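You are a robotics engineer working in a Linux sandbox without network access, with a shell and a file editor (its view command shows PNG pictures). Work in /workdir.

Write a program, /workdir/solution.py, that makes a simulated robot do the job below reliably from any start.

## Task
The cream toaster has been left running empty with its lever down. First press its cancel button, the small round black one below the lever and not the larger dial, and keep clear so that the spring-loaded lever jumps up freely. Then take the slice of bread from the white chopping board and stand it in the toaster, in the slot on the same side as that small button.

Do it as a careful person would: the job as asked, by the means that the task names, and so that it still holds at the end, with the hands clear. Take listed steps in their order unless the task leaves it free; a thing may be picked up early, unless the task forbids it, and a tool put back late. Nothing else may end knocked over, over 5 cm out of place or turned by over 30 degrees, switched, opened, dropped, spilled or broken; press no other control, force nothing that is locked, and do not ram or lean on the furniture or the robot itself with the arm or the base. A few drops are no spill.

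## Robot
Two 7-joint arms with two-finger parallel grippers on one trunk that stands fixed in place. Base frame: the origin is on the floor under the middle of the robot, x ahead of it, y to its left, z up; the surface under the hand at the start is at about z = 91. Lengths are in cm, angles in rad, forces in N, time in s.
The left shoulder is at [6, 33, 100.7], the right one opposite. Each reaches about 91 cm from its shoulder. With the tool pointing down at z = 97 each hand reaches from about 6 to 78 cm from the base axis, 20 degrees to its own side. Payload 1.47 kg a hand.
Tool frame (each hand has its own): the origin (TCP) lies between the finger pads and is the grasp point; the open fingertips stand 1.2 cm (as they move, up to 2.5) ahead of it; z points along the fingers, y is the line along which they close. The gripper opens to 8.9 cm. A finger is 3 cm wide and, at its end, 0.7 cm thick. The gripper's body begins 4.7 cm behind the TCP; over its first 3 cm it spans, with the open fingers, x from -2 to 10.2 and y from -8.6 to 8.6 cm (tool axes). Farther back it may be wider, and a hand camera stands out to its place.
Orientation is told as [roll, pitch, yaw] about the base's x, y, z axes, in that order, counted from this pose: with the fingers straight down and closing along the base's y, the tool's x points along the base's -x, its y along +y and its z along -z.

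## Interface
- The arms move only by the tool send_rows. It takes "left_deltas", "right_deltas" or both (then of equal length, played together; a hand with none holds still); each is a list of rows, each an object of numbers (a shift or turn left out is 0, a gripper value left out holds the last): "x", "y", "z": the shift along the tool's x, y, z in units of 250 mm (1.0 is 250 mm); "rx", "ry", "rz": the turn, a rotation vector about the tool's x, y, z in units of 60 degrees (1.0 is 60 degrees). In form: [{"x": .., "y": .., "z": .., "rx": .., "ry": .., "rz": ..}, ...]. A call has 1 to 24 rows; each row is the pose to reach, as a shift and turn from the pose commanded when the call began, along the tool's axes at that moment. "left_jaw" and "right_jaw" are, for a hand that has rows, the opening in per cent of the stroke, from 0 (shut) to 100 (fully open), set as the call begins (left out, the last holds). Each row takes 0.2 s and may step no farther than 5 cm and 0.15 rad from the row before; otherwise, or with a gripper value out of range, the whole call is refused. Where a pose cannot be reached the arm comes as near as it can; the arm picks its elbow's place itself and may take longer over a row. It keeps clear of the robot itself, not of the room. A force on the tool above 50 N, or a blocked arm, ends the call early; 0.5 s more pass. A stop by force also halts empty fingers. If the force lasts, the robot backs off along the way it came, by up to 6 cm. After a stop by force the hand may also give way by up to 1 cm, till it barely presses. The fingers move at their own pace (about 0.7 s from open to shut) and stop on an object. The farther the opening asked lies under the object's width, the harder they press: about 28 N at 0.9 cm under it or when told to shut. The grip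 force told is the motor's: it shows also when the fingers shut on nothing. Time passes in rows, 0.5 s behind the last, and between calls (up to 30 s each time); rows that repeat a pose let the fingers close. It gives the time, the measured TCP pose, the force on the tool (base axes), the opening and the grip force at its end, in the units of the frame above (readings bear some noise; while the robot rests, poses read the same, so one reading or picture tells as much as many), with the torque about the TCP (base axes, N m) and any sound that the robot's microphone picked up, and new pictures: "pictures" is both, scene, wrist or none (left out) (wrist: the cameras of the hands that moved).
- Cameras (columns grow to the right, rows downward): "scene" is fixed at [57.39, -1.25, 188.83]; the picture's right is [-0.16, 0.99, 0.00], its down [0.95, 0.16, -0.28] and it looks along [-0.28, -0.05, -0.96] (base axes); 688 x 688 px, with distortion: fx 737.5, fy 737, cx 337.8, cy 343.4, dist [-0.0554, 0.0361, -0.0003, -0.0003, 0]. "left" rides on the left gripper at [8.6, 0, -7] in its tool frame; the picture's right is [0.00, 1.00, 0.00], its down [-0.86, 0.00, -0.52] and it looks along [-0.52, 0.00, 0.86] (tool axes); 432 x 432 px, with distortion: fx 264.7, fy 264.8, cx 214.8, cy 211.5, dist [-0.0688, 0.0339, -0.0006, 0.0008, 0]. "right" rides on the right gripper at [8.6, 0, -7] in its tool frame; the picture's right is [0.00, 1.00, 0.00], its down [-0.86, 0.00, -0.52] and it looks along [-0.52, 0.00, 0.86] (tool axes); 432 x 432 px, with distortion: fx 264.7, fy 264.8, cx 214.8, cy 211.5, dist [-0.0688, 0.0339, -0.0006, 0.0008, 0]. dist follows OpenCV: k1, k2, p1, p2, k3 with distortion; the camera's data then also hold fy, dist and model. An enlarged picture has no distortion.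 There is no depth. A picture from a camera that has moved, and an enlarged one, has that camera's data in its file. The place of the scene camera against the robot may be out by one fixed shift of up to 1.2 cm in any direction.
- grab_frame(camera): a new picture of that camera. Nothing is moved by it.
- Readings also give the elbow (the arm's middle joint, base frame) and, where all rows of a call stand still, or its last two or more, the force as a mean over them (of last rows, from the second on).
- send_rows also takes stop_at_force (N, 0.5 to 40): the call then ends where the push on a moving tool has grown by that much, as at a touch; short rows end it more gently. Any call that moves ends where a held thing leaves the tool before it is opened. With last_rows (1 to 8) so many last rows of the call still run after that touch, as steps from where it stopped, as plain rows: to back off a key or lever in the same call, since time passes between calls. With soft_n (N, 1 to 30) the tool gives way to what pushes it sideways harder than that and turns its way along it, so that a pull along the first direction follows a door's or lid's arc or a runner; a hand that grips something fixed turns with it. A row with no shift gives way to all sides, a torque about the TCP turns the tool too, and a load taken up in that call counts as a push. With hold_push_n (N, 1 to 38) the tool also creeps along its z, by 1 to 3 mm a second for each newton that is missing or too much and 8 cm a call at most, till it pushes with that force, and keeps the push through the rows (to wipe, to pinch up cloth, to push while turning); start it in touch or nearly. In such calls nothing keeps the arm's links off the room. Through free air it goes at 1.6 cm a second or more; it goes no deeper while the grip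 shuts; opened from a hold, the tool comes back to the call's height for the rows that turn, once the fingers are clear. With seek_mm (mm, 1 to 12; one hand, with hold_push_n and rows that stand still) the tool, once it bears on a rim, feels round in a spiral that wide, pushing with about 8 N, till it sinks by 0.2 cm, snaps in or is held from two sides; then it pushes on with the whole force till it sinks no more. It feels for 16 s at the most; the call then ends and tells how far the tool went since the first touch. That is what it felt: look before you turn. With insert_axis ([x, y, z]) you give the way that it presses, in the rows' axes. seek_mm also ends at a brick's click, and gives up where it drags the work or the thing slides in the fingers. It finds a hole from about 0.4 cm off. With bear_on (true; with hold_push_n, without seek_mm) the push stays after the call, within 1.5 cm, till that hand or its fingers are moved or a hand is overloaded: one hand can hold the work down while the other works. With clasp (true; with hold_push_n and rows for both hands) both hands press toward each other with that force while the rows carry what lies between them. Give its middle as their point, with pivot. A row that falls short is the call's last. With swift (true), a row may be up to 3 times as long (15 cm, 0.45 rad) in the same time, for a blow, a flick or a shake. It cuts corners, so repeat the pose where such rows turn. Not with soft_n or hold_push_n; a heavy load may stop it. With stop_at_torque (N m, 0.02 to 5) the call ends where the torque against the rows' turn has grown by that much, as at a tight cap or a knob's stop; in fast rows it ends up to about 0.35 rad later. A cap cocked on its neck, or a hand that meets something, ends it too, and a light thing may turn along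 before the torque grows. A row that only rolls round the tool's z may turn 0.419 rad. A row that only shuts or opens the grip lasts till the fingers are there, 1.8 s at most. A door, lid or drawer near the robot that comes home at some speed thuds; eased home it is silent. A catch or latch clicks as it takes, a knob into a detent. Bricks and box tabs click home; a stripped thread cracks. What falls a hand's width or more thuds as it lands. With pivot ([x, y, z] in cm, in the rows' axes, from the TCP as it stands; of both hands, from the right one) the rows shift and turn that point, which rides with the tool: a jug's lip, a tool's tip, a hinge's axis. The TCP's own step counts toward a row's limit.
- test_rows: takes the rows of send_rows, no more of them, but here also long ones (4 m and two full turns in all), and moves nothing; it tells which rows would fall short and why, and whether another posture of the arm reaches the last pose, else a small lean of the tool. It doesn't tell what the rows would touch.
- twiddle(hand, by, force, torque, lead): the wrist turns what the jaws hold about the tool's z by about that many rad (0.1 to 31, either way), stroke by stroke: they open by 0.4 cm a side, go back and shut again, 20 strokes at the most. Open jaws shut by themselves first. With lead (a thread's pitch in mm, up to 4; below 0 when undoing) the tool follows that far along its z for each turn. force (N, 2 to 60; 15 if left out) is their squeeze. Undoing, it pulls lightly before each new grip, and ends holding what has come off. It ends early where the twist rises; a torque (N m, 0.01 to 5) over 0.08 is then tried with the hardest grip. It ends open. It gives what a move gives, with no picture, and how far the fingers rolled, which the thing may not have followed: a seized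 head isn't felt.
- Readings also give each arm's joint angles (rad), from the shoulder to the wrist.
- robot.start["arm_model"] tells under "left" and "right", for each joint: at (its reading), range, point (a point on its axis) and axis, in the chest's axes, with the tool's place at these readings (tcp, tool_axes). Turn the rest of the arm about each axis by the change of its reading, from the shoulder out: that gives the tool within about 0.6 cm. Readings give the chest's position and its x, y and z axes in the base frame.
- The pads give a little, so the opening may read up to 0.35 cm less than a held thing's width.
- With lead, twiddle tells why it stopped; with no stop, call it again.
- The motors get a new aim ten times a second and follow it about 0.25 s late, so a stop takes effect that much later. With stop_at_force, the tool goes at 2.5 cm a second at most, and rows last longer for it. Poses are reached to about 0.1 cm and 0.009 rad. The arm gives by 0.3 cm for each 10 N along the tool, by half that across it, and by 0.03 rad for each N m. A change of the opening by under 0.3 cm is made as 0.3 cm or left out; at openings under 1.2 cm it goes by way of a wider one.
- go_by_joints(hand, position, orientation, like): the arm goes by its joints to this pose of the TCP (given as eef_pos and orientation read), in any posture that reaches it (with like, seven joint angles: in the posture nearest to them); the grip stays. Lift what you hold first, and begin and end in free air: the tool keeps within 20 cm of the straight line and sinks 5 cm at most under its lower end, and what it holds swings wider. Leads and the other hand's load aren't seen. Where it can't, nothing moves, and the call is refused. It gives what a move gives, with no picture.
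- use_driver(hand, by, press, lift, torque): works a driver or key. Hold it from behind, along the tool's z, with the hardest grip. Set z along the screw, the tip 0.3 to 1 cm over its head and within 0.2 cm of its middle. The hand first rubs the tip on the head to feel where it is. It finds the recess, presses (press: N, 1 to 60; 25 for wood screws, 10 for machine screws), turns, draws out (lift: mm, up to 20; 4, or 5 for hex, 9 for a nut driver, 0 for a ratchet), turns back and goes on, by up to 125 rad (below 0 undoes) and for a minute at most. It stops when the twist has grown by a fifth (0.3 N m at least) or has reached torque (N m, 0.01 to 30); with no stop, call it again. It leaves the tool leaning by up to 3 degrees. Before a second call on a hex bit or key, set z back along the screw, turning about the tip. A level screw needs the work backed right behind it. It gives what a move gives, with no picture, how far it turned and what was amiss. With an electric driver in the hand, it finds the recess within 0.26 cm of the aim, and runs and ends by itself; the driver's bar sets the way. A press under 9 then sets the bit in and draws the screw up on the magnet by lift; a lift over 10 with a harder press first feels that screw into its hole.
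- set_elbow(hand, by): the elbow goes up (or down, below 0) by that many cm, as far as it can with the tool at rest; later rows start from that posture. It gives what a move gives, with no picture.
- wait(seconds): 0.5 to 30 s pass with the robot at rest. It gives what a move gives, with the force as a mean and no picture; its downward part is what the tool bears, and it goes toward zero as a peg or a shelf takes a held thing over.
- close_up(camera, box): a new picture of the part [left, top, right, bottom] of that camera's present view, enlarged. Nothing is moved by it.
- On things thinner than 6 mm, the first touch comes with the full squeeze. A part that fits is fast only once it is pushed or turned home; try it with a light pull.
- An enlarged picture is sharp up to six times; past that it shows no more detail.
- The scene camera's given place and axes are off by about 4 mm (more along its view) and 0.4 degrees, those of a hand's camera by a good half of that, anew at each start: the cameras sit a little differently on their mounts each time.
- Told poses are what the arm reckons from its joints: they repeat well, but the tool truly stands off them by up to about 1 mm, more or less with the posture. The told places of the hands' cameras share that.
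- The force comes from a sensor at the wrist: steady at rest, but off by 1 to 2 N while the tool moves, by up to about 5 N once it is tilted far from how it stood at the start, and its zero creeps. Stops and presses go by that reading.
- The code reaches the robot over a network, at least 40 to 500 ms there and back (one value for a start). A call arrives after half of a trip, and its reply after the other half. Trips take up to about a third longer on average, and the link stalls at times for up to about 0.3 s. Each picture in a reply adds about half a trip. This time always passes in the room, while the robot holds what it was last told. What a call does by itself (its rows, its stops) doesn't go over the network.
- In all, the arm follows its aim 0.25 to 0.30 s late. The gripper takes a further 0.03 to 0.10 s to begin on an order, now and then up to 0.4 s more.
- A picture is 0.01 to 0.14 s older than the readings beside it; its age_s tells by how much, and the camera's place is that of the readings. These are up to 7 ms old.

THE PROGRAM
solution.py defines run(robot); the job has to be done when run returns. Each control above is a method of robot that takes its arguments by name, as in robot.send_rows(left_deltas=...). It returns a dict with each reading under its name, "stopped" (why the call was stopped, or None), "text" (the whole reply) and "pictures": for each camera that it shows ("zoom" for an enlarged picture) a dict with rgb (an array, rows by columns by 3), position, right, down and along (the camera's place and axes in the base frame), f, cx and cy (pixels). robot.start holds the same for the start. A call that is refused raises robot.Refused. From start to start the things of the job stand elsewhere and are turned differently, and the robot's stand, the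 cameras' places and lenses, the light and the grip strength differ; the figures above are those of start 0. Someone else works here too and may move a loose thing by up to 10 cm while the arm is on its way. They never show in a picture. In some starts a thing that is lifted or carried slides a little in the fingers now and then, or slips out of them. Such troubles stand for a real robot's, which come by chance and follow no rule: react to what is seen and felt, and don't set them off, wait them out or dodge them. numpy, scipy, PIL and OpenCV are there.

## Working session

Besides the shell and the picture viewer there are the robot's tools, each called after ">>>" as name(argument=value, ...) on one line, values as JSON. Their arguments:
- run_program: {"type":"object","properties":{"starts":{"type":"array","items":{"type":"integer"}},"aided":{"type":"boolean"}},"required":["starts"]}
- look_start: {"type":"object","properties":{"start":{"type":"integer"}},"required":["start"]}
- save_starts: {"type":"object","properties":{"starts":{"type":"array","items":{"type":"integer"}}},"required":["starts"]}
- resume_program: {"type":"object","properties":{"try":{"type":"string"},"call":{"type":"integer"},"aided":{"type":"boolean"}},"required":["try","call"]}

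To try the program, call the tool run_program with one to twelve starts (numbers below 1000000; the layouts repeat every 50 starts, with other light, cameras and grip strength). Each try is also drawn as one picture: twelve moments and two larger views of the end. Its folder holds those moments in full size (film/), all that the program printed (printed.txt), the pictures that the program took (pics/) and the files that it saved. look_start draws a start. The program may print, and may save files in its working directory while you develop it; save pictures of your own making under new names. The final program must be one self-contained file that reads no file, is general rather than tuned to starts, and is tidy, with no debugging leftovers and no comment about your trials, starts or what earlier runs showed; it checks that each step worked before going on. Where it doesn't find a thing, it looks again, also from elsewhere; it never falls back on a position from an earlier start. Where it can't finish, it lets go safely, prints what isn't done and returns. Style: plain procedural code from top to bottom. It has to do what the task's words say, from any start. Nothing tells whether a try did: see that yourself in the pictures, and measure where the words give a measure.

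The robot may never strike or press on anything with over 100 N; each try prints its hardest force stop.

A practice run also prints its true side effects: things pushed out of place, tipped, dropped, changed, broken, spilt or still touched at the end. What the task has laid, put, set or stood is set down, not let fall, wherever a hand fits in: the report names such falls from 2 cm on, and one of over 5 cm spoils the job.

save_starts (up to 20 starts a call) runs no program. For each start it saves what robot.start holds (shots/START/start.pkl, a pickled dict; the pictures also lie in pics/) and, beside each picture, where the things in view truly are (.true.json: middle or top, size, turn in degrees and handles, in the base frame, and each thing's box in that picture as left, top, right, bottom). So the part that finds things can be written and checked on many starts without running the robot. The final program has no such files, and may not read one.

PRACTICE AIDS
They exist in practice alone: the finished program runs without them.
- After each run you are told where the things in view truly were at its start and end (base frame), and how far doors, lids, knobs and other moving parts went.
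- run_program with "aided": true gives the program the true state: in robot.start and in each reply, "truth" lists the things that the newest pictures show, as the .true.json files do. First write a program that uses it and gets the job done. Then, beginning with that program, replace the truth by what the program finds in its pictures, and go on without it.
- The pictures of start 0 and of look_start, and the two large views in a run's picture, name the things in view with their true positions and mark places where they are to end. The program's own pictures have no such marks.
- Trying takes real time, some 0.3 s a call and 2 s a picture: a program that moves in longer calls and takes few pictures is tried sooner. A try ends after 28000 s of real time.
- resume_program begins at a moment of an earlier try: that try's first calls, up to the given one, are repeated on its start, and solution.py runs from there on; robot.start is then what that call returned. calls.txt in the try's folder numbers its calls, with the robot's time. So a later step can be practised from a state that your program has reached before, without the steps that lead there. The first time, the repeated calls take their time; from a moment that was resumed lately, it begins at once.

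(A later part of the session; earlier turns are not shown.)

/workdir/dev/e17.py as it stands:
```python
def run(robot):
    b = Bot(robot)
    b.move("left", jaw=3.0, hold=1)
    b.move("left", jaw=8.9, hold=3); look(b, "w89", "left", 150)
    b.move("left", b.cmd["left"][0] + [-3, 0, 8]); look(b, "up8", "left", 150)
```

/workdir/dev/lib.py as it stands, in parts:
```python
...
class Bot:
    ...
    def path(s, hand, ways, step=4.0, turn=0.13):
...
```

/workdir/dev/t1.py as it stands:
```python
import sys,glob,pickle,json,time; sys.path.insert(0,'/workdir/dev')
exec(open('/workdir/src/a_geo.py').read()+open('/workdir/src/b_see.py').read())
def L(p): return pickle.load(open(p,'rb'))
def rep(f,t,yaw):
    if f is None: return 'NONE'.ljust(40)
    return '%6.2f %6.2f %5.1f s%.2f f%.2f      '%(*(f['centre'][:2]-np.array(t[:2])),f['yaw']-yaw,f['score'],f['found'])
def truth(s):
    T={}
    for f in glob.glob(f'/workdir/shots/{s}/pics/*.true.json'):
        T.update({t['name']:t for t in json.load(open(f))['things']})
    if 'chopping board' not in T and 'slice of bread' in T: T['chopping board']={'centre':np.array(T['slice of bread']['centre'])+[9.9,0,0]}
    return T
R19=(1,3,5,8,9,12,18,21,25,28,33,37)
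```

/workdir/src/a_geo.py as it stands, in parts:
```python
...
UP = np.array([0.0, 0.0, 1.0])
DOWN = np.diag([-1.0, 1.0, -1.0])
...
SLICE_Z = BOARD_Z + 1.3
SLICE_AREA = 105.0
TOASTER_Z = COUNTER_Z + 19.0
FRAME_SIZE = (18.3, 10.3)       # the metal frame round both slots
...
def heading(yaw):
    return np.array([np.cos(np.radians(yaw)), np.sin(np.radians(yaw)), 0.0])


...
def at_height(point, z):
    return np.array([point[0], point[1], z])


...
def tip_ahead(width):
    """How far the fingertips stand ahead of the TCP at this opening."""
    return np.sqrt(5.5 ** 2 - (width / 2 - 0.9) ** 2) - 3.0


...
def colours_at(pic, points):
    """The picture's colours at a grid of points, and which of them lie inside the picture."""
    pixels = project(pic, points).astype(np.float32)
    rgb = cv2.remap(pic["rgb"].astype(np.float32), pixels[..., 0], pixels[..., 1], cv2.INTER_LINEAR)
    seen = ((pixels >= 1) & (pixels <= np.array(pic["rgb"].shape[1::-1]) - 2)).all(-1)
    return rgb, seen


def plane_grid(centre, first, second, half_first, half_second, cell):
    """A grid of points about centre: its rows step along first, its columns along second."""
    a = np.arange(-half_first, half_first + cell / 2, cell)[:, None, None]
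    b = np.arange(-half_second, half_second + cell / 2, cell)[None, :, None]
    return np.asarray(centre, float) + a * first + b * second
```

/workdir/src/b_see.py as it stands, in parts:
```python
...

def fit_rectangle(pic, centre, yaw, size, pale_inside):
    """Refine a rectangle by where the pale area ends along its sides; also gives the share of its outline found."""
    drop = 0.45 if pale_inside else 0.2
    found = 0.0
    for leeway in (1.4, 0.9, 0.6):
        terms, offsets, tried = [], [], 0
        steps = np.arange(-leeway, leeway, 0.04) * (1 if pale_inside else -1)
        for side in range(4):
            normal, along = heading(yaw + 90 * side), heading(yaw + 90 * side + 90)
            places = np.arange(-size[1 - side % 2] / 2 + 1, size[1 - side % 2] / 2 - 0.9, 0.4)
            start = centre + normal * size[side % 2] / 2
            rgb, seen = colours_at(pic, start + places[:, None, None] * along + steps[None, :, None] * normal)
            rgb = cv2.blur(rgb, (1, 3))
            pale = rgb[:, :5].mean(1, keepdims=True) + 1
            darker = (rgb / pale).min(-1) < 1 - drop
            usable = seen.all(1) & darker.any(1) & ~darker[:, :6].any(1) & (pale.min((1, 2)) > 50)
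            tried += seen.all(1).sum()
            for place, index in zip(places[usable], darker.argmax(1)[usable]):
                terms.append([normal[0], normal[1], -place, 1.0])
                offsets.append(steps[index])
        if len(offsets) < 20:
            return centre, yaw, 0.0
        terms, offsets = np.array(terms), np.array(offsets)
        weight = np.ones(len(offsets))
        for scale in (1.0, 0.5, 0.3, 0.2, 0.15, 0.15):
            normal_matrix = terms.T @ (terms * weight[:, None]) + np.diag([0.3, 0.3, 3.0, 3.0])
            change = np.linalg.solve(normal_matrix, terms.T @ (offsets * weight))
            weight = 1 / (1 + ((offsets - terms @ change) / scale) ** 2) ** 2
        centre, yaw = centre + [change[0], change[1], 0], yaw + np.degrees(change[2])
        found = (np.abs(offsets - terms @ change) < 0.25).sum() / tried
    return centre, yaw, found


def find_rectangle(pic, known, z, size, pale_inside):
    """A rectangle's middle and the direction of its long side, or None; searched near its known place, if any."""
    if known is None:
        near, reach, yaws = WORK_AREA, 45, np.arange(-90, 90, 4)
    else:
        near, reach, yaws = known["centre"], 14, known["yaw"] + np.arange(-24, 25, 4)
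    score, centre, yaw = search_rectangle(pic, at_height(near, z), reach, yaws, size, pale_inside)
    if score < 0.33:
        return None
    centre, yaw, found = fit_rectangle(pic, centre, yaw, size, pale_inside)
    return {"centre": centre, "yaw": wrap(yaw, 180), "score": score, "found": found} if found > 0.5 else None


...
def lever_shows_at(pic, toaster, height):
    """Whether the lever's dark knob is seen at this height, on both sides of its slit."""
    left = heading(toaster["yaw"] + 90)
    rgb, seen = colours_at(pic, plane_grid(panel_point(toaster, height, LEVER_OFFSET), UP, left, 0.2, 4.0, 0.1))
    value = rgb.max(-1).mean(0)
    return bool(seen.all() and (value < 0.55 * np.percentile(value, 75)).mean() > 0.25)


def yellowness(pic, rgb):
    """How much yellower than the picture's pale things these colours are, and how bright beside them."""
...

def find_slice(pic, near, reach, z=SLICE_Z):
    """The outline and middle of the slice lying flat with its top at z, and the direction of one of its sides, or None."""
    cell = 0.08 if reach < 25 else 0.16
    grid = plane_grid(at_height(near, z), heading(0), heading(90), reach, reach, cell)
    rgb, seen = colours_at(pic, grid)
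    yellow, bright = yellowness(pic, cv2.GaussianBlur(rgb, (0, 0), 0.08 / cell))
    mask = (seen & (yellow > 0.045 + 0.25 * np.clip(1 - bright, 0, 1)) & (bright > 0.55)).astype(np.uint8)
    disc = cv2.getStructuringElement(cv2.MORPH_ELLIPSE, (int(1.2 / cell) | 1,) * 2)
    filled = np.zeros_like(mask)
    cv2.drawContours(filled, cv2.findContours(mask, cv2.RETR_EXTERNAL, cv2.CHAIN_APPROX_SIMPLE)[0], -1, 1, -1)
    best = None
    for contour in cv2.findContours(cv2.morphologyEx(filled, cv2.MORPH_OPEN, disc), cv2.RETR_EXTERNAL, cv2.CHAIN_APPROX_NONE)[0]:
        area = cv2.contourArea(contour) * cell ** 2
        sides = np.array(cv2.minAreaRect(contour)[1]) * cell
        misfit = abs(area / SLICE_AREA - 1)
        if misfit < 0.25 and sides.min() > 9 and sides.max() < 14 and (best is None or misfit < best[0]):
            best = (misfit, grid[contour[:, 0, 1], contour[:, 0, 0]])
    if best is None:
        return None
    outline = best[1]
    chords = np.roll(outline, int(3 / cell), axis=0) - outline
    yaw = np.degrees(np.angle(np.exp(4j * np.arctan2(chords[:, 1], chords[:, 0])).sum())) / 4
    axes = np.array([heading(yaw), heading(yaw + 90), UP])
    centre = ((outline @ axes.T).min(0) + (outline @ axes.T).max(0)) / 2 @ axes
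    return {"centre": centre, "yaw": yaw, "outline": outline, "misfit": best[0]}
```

View /workdir/pics/a.png

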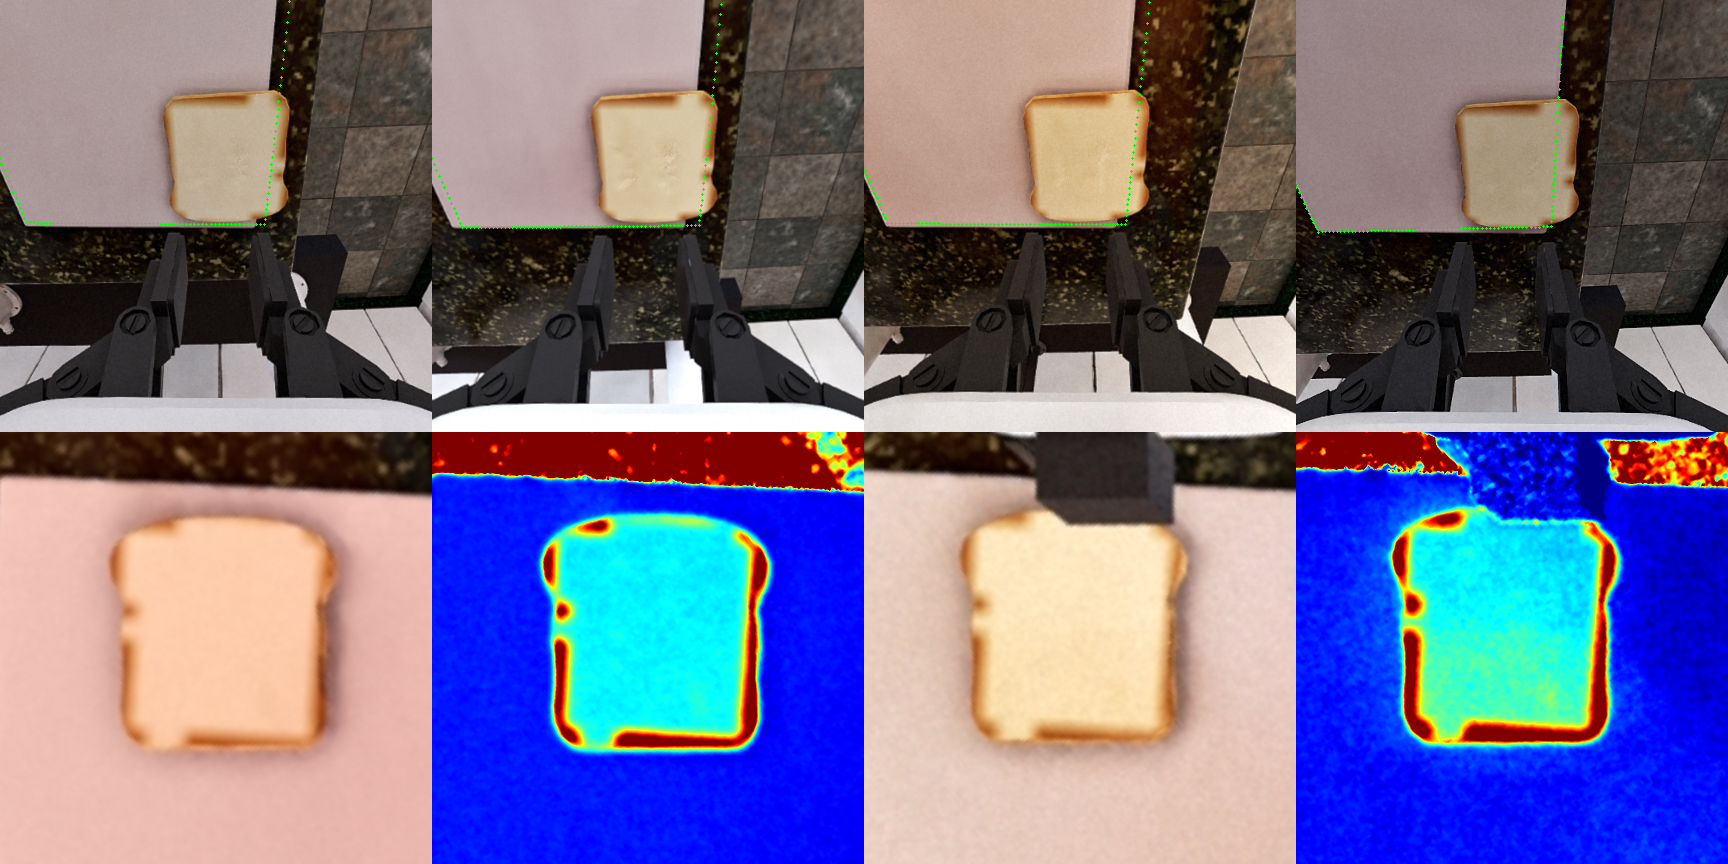

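```bash
cd /workdir; python3 - <<'E'
s=open('src/b_see.py').read()
a=s.index('def fit_rectangle'); b=s.index('def find_rectangle')
s=s[:a]+'''def fit_rectangle(pic, centre, yaw, size, pale_inside):
    """Refine a rectangle by where the pale area ends along its sides; also gives the share of its outline found."""
    level = 0.55 if pale_inside else 0.8
    for leeway in (1.6, 1.0, 0.6):
        steps = np.arange(-leeway, leeway, 0.04) * (1 if pale_inside else -1)
        points, terms = [], []
        for side in range(4):
            normal, along = heading(yaw + 90 * side), heading(yaw + 90 * side + 90)
            for place in np.arange(1 - size[1 - side % 2] / 2, size[1 - side % 2] / 2 - 0.9, 0.4):
                points.append(centre + normal * (size[side % 2] / 2 + steps[:, None]) + along * place)
                terms.append([normal[0], normal[1], -place, 1.0])
        rgb, seen = colours_at(pic, np.array(points))
        pale, seen = rgb[:, :5].mean(1) + 1, seen.all(1)
        darker = (rgb / pale[:, None]).min(-1) < level
        usable = seen & darker.any(1) & ~darker[:, :6].any(1) & (pale.min(1) > 50)
        if usable.sum() < 20:
            return centre, yaw, 0.0
        tint = pale[:, 2] / pale[:, 1]
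        usable &= np.abs(tint - np.median(tint[usable])) < 0.07
        terms, offsets = np.array(terms)[usable], steps[darker.argmax(1)][usable]
        weight = np.ones(len(offsets))
        for scale in (1.0, 0.5, 0.3, 0.2, 0.15, 0.15):
            matrix = terms.T @ (terms * weight[:, None]) + np.diag([0.1, 0.1, 1.0, 5.0])
            change = np.linalg.solve(matrix, terms.T @ (offsets * weight))
            weight = 1 / (1 + ((offsets - terms @ change) / scale) ** 2) ** 2
        centre, yaw = centre + [change[0], change[1], 0], yaw + np.degrees(change[2])
    return centre, yaw, (np.abs(offsets - terms @ change) < 0.25).sum() / seen.sum()


'''+s[b:]
a=s.index('def find_slice')
s=s[:a]+'''def find_slice(pic, near, reach, z=SLICE_Z):
    """The outline and middle of the slice lying flat with its top at z, and the direction of one of its sides, or None."""
    cell = 0.08 if reach < 25 else 0.16
    grid = plane_grid(at_height(near, z), heading(0), heading(90), reach, reach, cell)
    rgb, seen = colours_at(pic, grid)
    yellow, bright = yellowness(pic, cv2.GaussianBlur(rgb, (0, 0), 0.08 / cell))
    yellow -= 0.25 * np.clip(1 - bright, 0, 1)
    disc = cv2.getStructuringElement(cv2.MORPH_ELLIPSE, (int(1.2 / cell) | 1,) * 2)
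    for level in (0.08, 0.06, 0.04, 0.02, 0.0):
        mask = (seen & (yellow > level) & (bright > 0.55)).astype(np.uint8)
        cv2.drawContours(mask, cv2.findContours(mask, cv2.RETR_EXTERNAL, cv2.CHAIN_APPROX_SIMPLE)[0], -1, 1, -1)
        mask = cv2.morphologyEx(mask, cv2.MORPH_OPEN, disc)
        for contour in cv2.findContours(mask, cv2.RETR_EXTERNAL, cv2.CHAIN_APPROX_NONE)[0]:
            area = cv2.contourArea(contour) * cell ** 2
            sides = np.array(cv2.minAreaRect(contour)[1]) * cell
            solid = area > 0.93 * cv2.contourArea(cv2.convexHull(contour)) * cell ** 2
            if solid and abs(area / SLICE_AREA - 1) < 0.15 and 9.5 < sides.min() and sides.max() < 13.5:
                outline = grid[contour[:, 0, 1], contour[:, 0, 0]]
                chords = np.roll(outline, int(3 / cell), axis=0) - outline
                yaw = np.degrees(np.angle(np.exp(4j * np.arctan2(chords[:, 1], chords[:, 0])).sum())) / 4
                axes = np.array([heading(yaw), heading(yaw + 90), UP])
                centre = ((outline @ axes.T).min(0) + (outline @ axes.T).max(0)) / 2 @ axes
                return {"centre": centre, "yaw": yaw, "outline": outline, "misfit": level}
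    return None

'''
s=s.replace("(value < 0.55 * np.percentile(value, 75)).mean() > 0.25","(value < 0.65 * np.percentile(value, 75)).mean() > 0.25")
open('src/b_see.py','w').write(s)
E
sed -i 's/SLICE_AREA = 105.0/SLICE_AREA = 110.0/' src/a_geo.py; python3 dev/t4.py | cut -c1-200 | sed 's/(array(//; s/np.float64//' | awk 'NR<=12 || /NONE/'
```

```text
1 [0.41, 0.03, 0.  ]), (1.0))      111000   0.28 -0.03 yaw  0.2 m0.04 11.4x10.8       0.36  0.00 yaw  0.1 m0.06 11.4x10.7      0.36   0.00   0.5 s0.54 f0.72      
3 [0.1 , 0.39, 0.  ]), (1.0))      111000   0.25 -0.10 yaw -0.4 m0.08 11.5x10.9       0.32 -0.16 yaw -0.1 m0.06 11.7x10.9      0.35  -0.19  -0.2 s0.55 f0.68      
5 [-0.34,  0.03,  0.  ]), (1.0))   111000  -0.04  0.15 yaw -0.2 m0.08 11.4x10.7       0.00  0.32 yaw -0.1 m0.08 11.5x10.7      0.10   0.18  -0.1 s0.53 f0.64      
8 [-0.48, -0.15,  0.  ]), (1.0))   111000  -0.08 -0.12 yaw  0.0 m0.04 11.8x11.3       0.04 -0.22 yaw  0.3 m0.04 11.9x11.2      0.04  -0.02   0.2 s0.54 f0.71      
9 [-0.25, -0.29,  0.  ]), (1.0))   111000   0.48 -0.29 yaw -0.1 m0.06 11.4x10.8       0.45 -0.25 yaw -0.2 m0.06 11.5x10.7      0.52  -0.37   0.1 s0.54 f0.72      
12 [ 0.01, -0.1 ,  0.  ]), (1.0))   111000   0.08  0.07 yaw -0.2 m0.06 11.5x10.7       0.16 -0.05 yaw -0.2 m0.06 11.5x10.8      0.18  -0.03  -0.1 s0.54 f0.71      
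18 [-0.01, -0.28,  0.  ]), (1.0))   111000  -0.12  0.07 yaw -0.2 m0.06 11.5x10.9      -0.12  0.00 yaw  0.1 m0.04 11.6x10.9     -0.13   0.03  -0.0 s0.55 f0.71      
21 [-0.31, -0.21,  0.  ]), (1.0))   111000   0.08 -0.12 yaw -0.0 m0.06 11.7x11.0       0.04 -0.23 yaw  0.2 m0.06 11.8x11.0      0.12  -0.12  -0.1 s0.57 f0.71      
25 [ 0.33, -0.04,  0.  ]), (1.0))   111000   0.17  0.19 yaw -0.2 m0.08 11.4x10.6       0.24  0.27 yaw -0.1 m0.08 11.4x10.6      0.31   0.17   0.1 s0.54 f0.66      
28 [0.14, 0.2 , 0.  ]), (1.0))      111000   0.20  0.12 yaw  0.1 m0.08 11.4x10.8       0.16  0.17 yaw  0.2 m0.08 11.5x10.7      0.43   0.30   0.1 s0.52 f0.66      
33 [-0.16, -0.48,  0.  ]), (1.0))   111000   0.04  0.11 yaw -0.2 m0.06 11.3x10.8       0.12  0.16 yaw  0.0 m0.04 11.4x10.7      0.15   0.02   0.2 s0.53 f0.72      
37 [-0.37, -0.21,  0.  ]), (1.0))   111000  -0.08  0.16 yaw  0.0 m0.08 11.4x10.7      -0.05  0.14 yaw  0.3 m0.06 11.6x10.8     -0.03   0.09   0.1 s0.54 f0.72      
0 NONE                                          -0.80  -0.80   0.7 s0.47 f0.82      
7 NONE                                          -0.77  -0.30   0.2 s0.49 f0.79      
16 NONE                                          -0.91   0.15  -0.1 s0.45 f0.81      
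21 NONE                                           0.87  -0.83  -0.2 s0.48 f0.76      
24 NONE                                          -0.17  -0.13  -0.1 s0.48 f0.79      
37 NONE                                          -0.03  -0.21   0.0 s0.50 f0.80      
39 NONE                                           0.74  -0.57  -0.1 s0.49 f0.80      
```

```bash
cd /workdir; cat > dev/t6.py <<'E'
exec(open('/workdir/dev/t1.py').read())
np.set_printoptions(precision=1,suppress=True,linewidth=200)
def D(s,n): return L(f'/workdir/runs/019_start{s}/{n}.pkl')
def pose(r,h): return np.array(r[h+'_eef_pos']), Rotation.from_euler('xyz',r[h+'_orientation']).as_matrix()@DOWN
for n,h in (('b_lift','right'),('h_far','right'),('h_left','left'),('c_over','left')):
    print(n)
    for s in R19:
        d=D(s,n); p,R=pose(d['r'],h); t=d['truth']['slice of bread']; tip=p+R[:,2]*tip_ahead(1.05)
        C=np.array(t['corners'])-tip; c=np.array(t['centre'])-tip
        if n!='c_over': C=C@R; c=c@R
        print('%2d'%s,'w',d['r'][h+'_width'],'g',d['r'][h+'_gripper_force'],c,' '.join(str(x) for x in C))
E
python3 dev/t6.py
```

```text
b_lift
 1 w 0.97 g 0.6 [-0.6 -0.3  4.1] [-6.3 -0.5  6.1] [-6.2  1.1  2. ] [4.8 0.6 0.5] [ 5.1 -1.6  7.4]
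 3 w 0.88 g 0.9 [-0.6 -0.4  4. ] [-6.4 -0.7  5.9] [-6.2  1.   1.7] [4.8 0.6 0.5] [ 5.  -1.8  7.4]
 5 w 0.83 g 0.9 [-0.8 -0.4  4. ] [-6.5 -0.5  5.9] [-6.4  1.1  1.8] [4.6 0.6 0.5] [ 4.8 -1.8  7.5]
 8 w 0.84 g 0.5 [-0.6 -0.2  4.1] [-6.3 -0.5  6.1] [-6.2  1.   2.7] [4.9 0.6 0.5] [ 5.1 -1.4  7.5]
 9 w 0.53 g 1.3 [-0.7 -0.3  3.9] [-6.4 -0.6  5.8] [-6.2  1.2  1.7] [4.8 0.8 0.5] [ 4.9 -1.6  7.4]
12 w 0.96 g 1.2 [-0.6 -0.4  4.1] [-6.3 -0.5  6.1] [-6.2  1.1  1.9] [4.9 0.5 0.6] [ 5.1 -1.7  7.5]
18 w 0.51 g 2.3 [-0.7 -0.3  3.9] [-6.4 -0.4  5.8] [-6.2  1.2  1.7] [4.8 0.8 0.4] [ 4.8 -1.6  7.4]
21 w 0.88 g 0.6 [-0.7 -0.5  4. ] [-6.5 -0.7  5.9] [-6.3  1.1  1.8] [4.7 0.6 0.6] [ 4.9 -1.9  7.4]
25 w 0.84 g 1.1 [-0.8 -0.4  4. ] [-6.5 -0.6  5.9] [-6.2  1.1  1.7] [4.8 0.6 0.6] [ 4.9 -1.7  7.5]
28 w 1.01 g 0.2 [-0.8 -0.3  4.2] [-6.4 -0.5  6.1] [-6.3  1.1  2. ] [4.7 0.7 0.6] [ 4.9 -1.6  7.5]
33 w 1.03 g 0.6 [-0.6 -0.5  4.1] [-6.2 -0.9  6.8] [-6.2  1.   1.9] [4.8 0.5 0.5] [ 5.  -1.9  7.4]
37 w 0.84 g 0.7 [-0.7 -0.5  4. ] [-6.3 -0.9  6.7] [-6.2  1.   1.8] [4.8 0.6 0.5] [ 4.9 -1.9  7.4]
h_far
 1 w 0.97 g 0.7 [-0.6 -0.4  4.1] [-6.2  0.8  2. ] [4.8 0.6 0.4] [ 5.2 -1.7  7.3] [-6.3 -0.7  5.3]
 3 w 0.88 g 1.1 [-0.6 -0.4  4. ] [-6.2  0.8  1.8] [4.9 0.6 0.5] [ 5.  -1.7  7.4] [-6.3 -0.8  6. ]
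 5 w 0.83 g 1.0 [-0.7 -0.4  4.1] [-6.3  1.   1.9] [4.7 0.6 0.5] [ 4.9 -1.8  7.4] [-6.4 -0.7  6. ]
 8 w 0.84 g 0.6 [-0.5 -0.3  4.2] [-6.3  0.8  2.8] [4.9 0.6 0.5] [ 5.1 -1.4  7.5] [-6.2 -0.6  5.3]
 9 w 0.53 g 2.1 [-0.6 -0.4  4.1] [-6.3  0.9  1.8] [4.8 0.9 0.5] [ 5.  -1.6  7.4] [-6.3 -0.7  6. ]
12 w 0.96 g 0.8 [-0.6 -0.5  4.2] [-6.2  0.8  2. ] [4.8 0.6 0.5] [ 5.  -1.7  7.5] [-6.3 -0.6  5.3]
18 w 0.51 g 2.2 [-0.7 -0.3  4. ] [-6.3  0.9  1.7] [4.8 0.8 0.5] [ 4.9 -1.6  7.4] [-6.5 -0.6  5.9]
21 w 0.88 g 1.5 [-0.7 -0.5  4.1] [-6.3  0.8  1.9] [4.7 0.6 0.5] [ 5.  -1.8  7.4] [-6.3 -0.8  6.1]
25 w 0.84 g 0.9 [-0.7 -0.5  4. ] [-6.2  0.8  1.8] [4.8 0.6 0.5] [ 4.9 -1.8  7.4] [-6.4 -0.8  6. ]
28 w 1.01 g 0.5 [-0.7 -0.4  4.1] [-6.3  0.8  2. ] [4.7 0.6 0.4] [ 5.1 -1.6  7.4] [-6.3 -0.7  5.4]
33 w 1.03 g 0.4 [-0.5 -0.4  4.2] [-6.2  0.9  2. ] [4.9 0.5 0.5] [ 5.1 -1.7  7.5] [-6.3 -0.6  5.3]
37 w 0.84 g 1.3 [-0.6 -0.4  4.1] [-6.3  0.8  1.8] [4.8 0.6 0.5] [ 5.  -1.6  7.5] [-6.3 -0.7  6. ]
h_left
 1 w 1.03 g 1.6 [0.3 0.1 2.9] [-0.6  0.6 -3. ] [5.7 1.7 6.4] [-0.6 -0.2  9.5] [-3.6 -0.6 -1.4]
 3 w 0.97 g 1.5 [0.4 0.1 2.9] [-2.6  0.6 -1.9] [5.8 1.3 6.6] [ 2.7 -0.2  8. ] [-3.4 -0.4 -1.5]
 5 w 0.83 g 2.9 [0.3 0.2 2.7] [-2.8  0.5 -2. ] [5.6 2.1 6.2] [-0.6 -0.1  9.4] [-3.5 -0.7 -1.6]
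 8 w 0.96 g 1.9 [0.5 0.2 2.8] [-2.6  0.7 -1.9] [6.  1.3 6.4] [6.  0.2 6.4] [-2.6 -0.5 -1.9]
 9 w 1.05 g 1.5 [0.4 0.2 2.8] [-2.7  0.5 -1.9] [5.6 1.7 6.3] [-0.  -0.2  9.1] [-3.4 -0.6 -1.6]
12 w 1.08 g 1.6 [0.6 0.3 2.8] [-0.3  0.5 -3.2] [5.7 2.1 6.4] [-0.6  0.   9.4] [-3.2 -0.6 -1.5]
18 w 1.01 g 1.8 [0.4 0.2 2.8] [-2.6  0.6 -1.9] [5.7 1.7 6.4] [-0.  -0.1  9.1] [-3.4 -0.6 -1.6]
21 w 0.95 g 2.6 [0.5 0.3 2.8] [-2.7  0.7 -1.9] [5.8 1.9 6.3] [ 0.3 -0.1  9. ] [-3.4 -0.5 -1.6]
25 w 0.88 g 2.1 [0.3 0.3 2.7] [-2.7  0.6 -1.9] [5.5 2.3 6.4] [-0.8  0.1  9.5] [-3.4 -0.5 -1.6]
28 w 1.09 g 1.0 [0.4 0.2 2.8] [-0.5  0.6 -3.1] [5.7 1.7 6.4] [ 0.1 -0.1  9.2] [-3.5 -0.6 -1.4]
33 w 1.08 g 1.3 [0.3 0.2 2.7] [-0.5  0.6 -3.3] [5.7 1.7 6.3] [-0. -0.  9.] [-3.5 -0.6 -1.7]
37 w 1.03 g 0.9 [0.4 0.2 2.8] [-2.7  0.6 -2. ] [5.7 1.6 6.5] [ 0.  -0.2  9.1] [-3.4 -0.6 -1.6]
c_over
 1 w 1.03 g 1.3 [ 0.1  0.2 -3. ] [-5.4  0.2 -6.7] [ 6.1 -1.  -0.5] [ 6.2  0.1 -0.4] [-5.3  1.5 -6.7]
 3 w 0.97 g 1.6 [ 0. -0. -3.] [-5.4 -0.1 -6.9] [ 5.9 -1.1 -0.2] [ 6.  -0.  -0.3] [-5.3  1.2 -6.9]
 5 w 0.83 g 2.2 [ 0.2  0.1 -3. ] [-5.2  0.2 -6.7] [ 6.2 -1.  -0.4] [ 6.3  0.1 -0.3] [-5.1  1.5 -6.7]
 8 w 0.96 g 2.1 [-0.  -0.1 -3. ] [-5.5 -0.3 -6.7] [ 5.9 -1.1 -0.3] [ 6.1 -0.  -0.3] [-5.3  0.9 -6.8]
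 9 w 1.05 g 1.8 [ 0.   0.1 -2.9] [-5.4  0.2 -6.8] [ 5.8 -1.  -0.2] [ 6.   0.1 -0.2] [-5.3  1.4 -6.8]
12 w 1.08 g 1.3 [-0.1  0.1 -3.2] [-5.5  0.2 -7. ] [ 5.8 -1.1 -0.5] [ 5.9  0.  -0.5] [-5.4  1.4 -6.9]
18 w 1.01 g 1.5 [ 0.   0.4 -3. ] [-4.9 -0.1  0.8] [ 5.9 -0.9 -0.3] [ 6.   0.2 -0.2] [-5.2  2.  -6.8]
21 w 0.95 g 2.2 [ 0.   0.3 -3. ] [-5.4  0.5 -6.8] [ 5.9 -0.9 -0.3] [ 6.   0.2 -0.3] [-5.3  1.7 -6.6]
25 w 0.88 g 2.1 [-0.  -0.1 -3. ] [-5.4  0.  -6.9] [ 5.9 -1.2 -0.3] [ 6.  -0.1 -0.3] [-5.3  1.2 -6.9]
28 w 1.09 g 0.7 [-0.1 -0.1 -3. ] [-5.5 -0.1 -6.8] [ 5.9 -1.1 -0.4] [ 6.   0.  -0.4] [-5.4  1.1 -6.8]
33 w 1.08 g 1.3 [ 0.   0.1 -2.9] [-5.4  0.2 -6.8] [ 5.9 -1.  -0.2] [ 6.   0.1 -0.2] [-5.3  1.4 -6.7]
37 w 1.03 g 1.7 [ 0. -0. -3.] [-5.4 -0.  -6.9] [ 5.9 -1.  -0.2] [ 6.   0.1 -0.2] [-5.3  1.3 -6.9]
```

```bash
cd /workdir; cat >> src/b_see.py <<'E'

def trace_crust(pic, start, along, across):
    """Follow a held slice's crust, seen edge-on, from start; gives its length and how far aside each part lies, or None."""
    cell = 0.06
    grid = plane_grid(start + along * 6, along, across, 6, 4, cell)
    rgb, seen = colours_at(pic, grid)
    yellow, bright = yellowness(pic, cv2.GaussianBlur(rgb, (0, 0), 1.5))
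    mask = (seen & (yellow > 0.2) & (bright > 0.3)).astype(np.uint8)
    mask = cv2.morphologyEx(mask, cv2.MORPH_OPEN, np.ones((9, 9), np.uint8))
    aside = []
    for row in mask:
        ends = np.flatnonzero(np.diff(np.concatenate([[0], row, [0]]))).reshape(-1, 2) * cell - 4
        runs = [run.mean() for run in ends if run[1] - run[0] < 2.4]
        last = np.median(aside[-5:]) if aside else 0.0
        nearest = min(runs, key=lambda middle: abs(middle - last), default=None)
        if nearest is None or abs(nearest - last) > (0.5 if aside else 2.5):
            break
        aside.append(nearest)
    return np.array(aside) if len(aside) * cell > 3.5 else None

E
cat > dev/t7.py <<'E'
exec(open('/workdir/dev/t1.py').read())
import os
def pose(r,h): return np.array(r[h+'_eef_pos']), Rotation.from_euler('xyz',r[h+'_orientation']).as_matrix()@DOWN
def f(a): return 'None'.ljust(20) if a is None else '%4.1f %5.2f %5.2f    '%(len(a)*.06,np.median(a[:10]),np.median(a[-15:-3]))
ims=[]
for d0 in sorted(glob.glob('/workdir/runs/01[89]_*')):
    o=d0[-11:]+' '; row=[]
    for n,h in (('b_lift','right'),('h_far','right'),('h_left','left'),('c_before','left'),('c_over','left')):
        if not os.path.exists(f'{d0}/{n}.pkl'): o+='-'.ljust(20); row.append(np.zeros((201,134,3),np.uint8)); continue
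        d=L(f'{d0}/{n}.pkl'); p,R=pose(d['r'],h); tip=p+R[:,2]*tip_ahead(1.05)
        if n=='b_lift': a=(tip+R@[5.1,0,0.5],R[:,2],R[:,1])
        elif n=='h_far': a=(tip+R@[-6.2,0,1.0],R[:,2],R[:,1])
        else: a=(tip+R@[4.6,0,0.2],R@[.47,0,.88],R[:,1])
        o+=f(trace_crust(d['pic'],*a)); row.append(colours_at(d['pic'],plane_grid(a[0]+a[1]*6,a[1],a[2],6,4,.06))[0].astype(np.uint8))
    if os.path.exists(f'{d0}/c_before.pkl'):
        d=L(f'{d0}/c_before.pkl'); c=d['truth']['toaster']['centre']; cc,y,fo=fit_rectangle(d['pic'],at_height(c,110),0,FRAME_SIZE,False); o+='fit %.2f %.2f %.1f f%.2f'%(*(cc-c)[:2],y,fo)
    print(o); ims.append(np.hstack(row))
ims=ims[:12]
cv2.imwrite('/workdir/pics/a.png',np.vstack([np.hstack(ims[i:i+2]) for i in range(0,12,2)])[...,::-1])
E
python3 dev/t7.py
```

```text
/018_start0  7.4 -0.60 -1.60     5.6  0.35 -0.16     5.3  0.56  1.13     7.0  0.56  0.65     7.7  0.41  0.41    fit -0.25 -0.09 -0.4 f0.54
018_start12  7.9  0.11 -0.49    None                None                None                None                fit -0.12 -0.47 -3.2 f0.31
018_start14  7.6 -0.30 -1.09     6.2  0.56 -0.07     4.7  0.98  1.91     6.8  0.68  0.80     6.9  0.74  0.98    fit 0.02 -0.01 -0.1 f0.54
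018_start25 None                None                None                None                None                fit -0.08 -0.74 -2.8 f0.33
/018_start5 None                None                None                None                None                fit -0.35 0.13 0.1 f0.80
/018_start8 None                None                None                None                None                fit -0.19 0.01 -0.1 f0.94
/019_start1  8.6 -0.10 -1.14     6.4  0.38 -0.31     4.3  0.53  1.07     6.1  0.50  0.54     6.3  0.62  0.98    fit 0.41 -0.05 -0.1 f0.56
019_start12  7.3 -0.21 -1.09     6.1  0.35 -0.22     4.9  0.68  1.40     7.1  0.47  0.50     7.2  0.59  0.86    fit -0.03 -0.11 -0.5 f0.58
019_start18  5.5 -0.22 -0.85     6.5  0.39 -0.34     4.1  0.23  0.80     5.8  0.14  0.86     5.7  0.29  1.16    fit 0.16 -0.16 -0.4 f0.65
019_start21  6.7 -0.16 -1.12     6.1  0.05 -0.58     4.9  0.30  0.83     6.9  0.29  0.71     7.1  0.38  0.91    fit -0.27 -0.23 -0.1 f0.64
019_start25  6.8 -0.33 -1.21     6.5  0.41 -0.28     4.4  0.77  1.52     6.5  0.56  0.99     6.9  0.47  0.66    fit 0.21 -0.05 -2.7 f0.54
019_start28  7.3 -0.34 -1.09     6.5  0.35 -0.21     4.9  0.53  1.04     7.2  0.50  0.35     7.5  0.63  0.56    fit -0.09 0.07 -0.1 f0.54
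/019_start3  7.7  0.02 -1.03     6.4  0.56 -0.07     4.8  0.65  0.98     6.6  0.80  0.66     7.5  0.80  0.74    fit -0.03 0.29 -0.0 f0.52
019_start33  6.8 -0.37 -1.30     6.0 -0.01 -0.51     4.2  0.20  0.71     5.7  0.29  0.36     6.1  0.20  0.62    fit 0.26 -0.38 -0.2 f0.60
019_start37  5.9 -0.43 -1.21     5.7  0.14 -0.44     4.9  0.21  0.74     6.8  0.23  0.74     7.1  0.35  0.42    fit -0.25 -0.08 -0.2 f0.57
/019_start5  5.6 -0.58 -1.18     5.9  0.56 -0.10     4.6  0.68  1.43     6.4  0.56  0.92     6.8  0.60  0.99    fit -0.25 0.16 -0.2 f0.58
/019_start8  7.3  0.04 -0.61     6.0  0.29 -0.10     4.9  0.24  0.65     6.7  0.27  0.11     6.7  0.36  0.32    fit -0.21 -0.01 -0.2 f0.65
/019_start9  8.2  0.41 -0.87     5.8  0.23 -0.40     4.5  0.26  0.89     6.3  0.20  0.66     6.7  0.23  0.71    fit -0.00 -0.25 -0.4 f0.65
```

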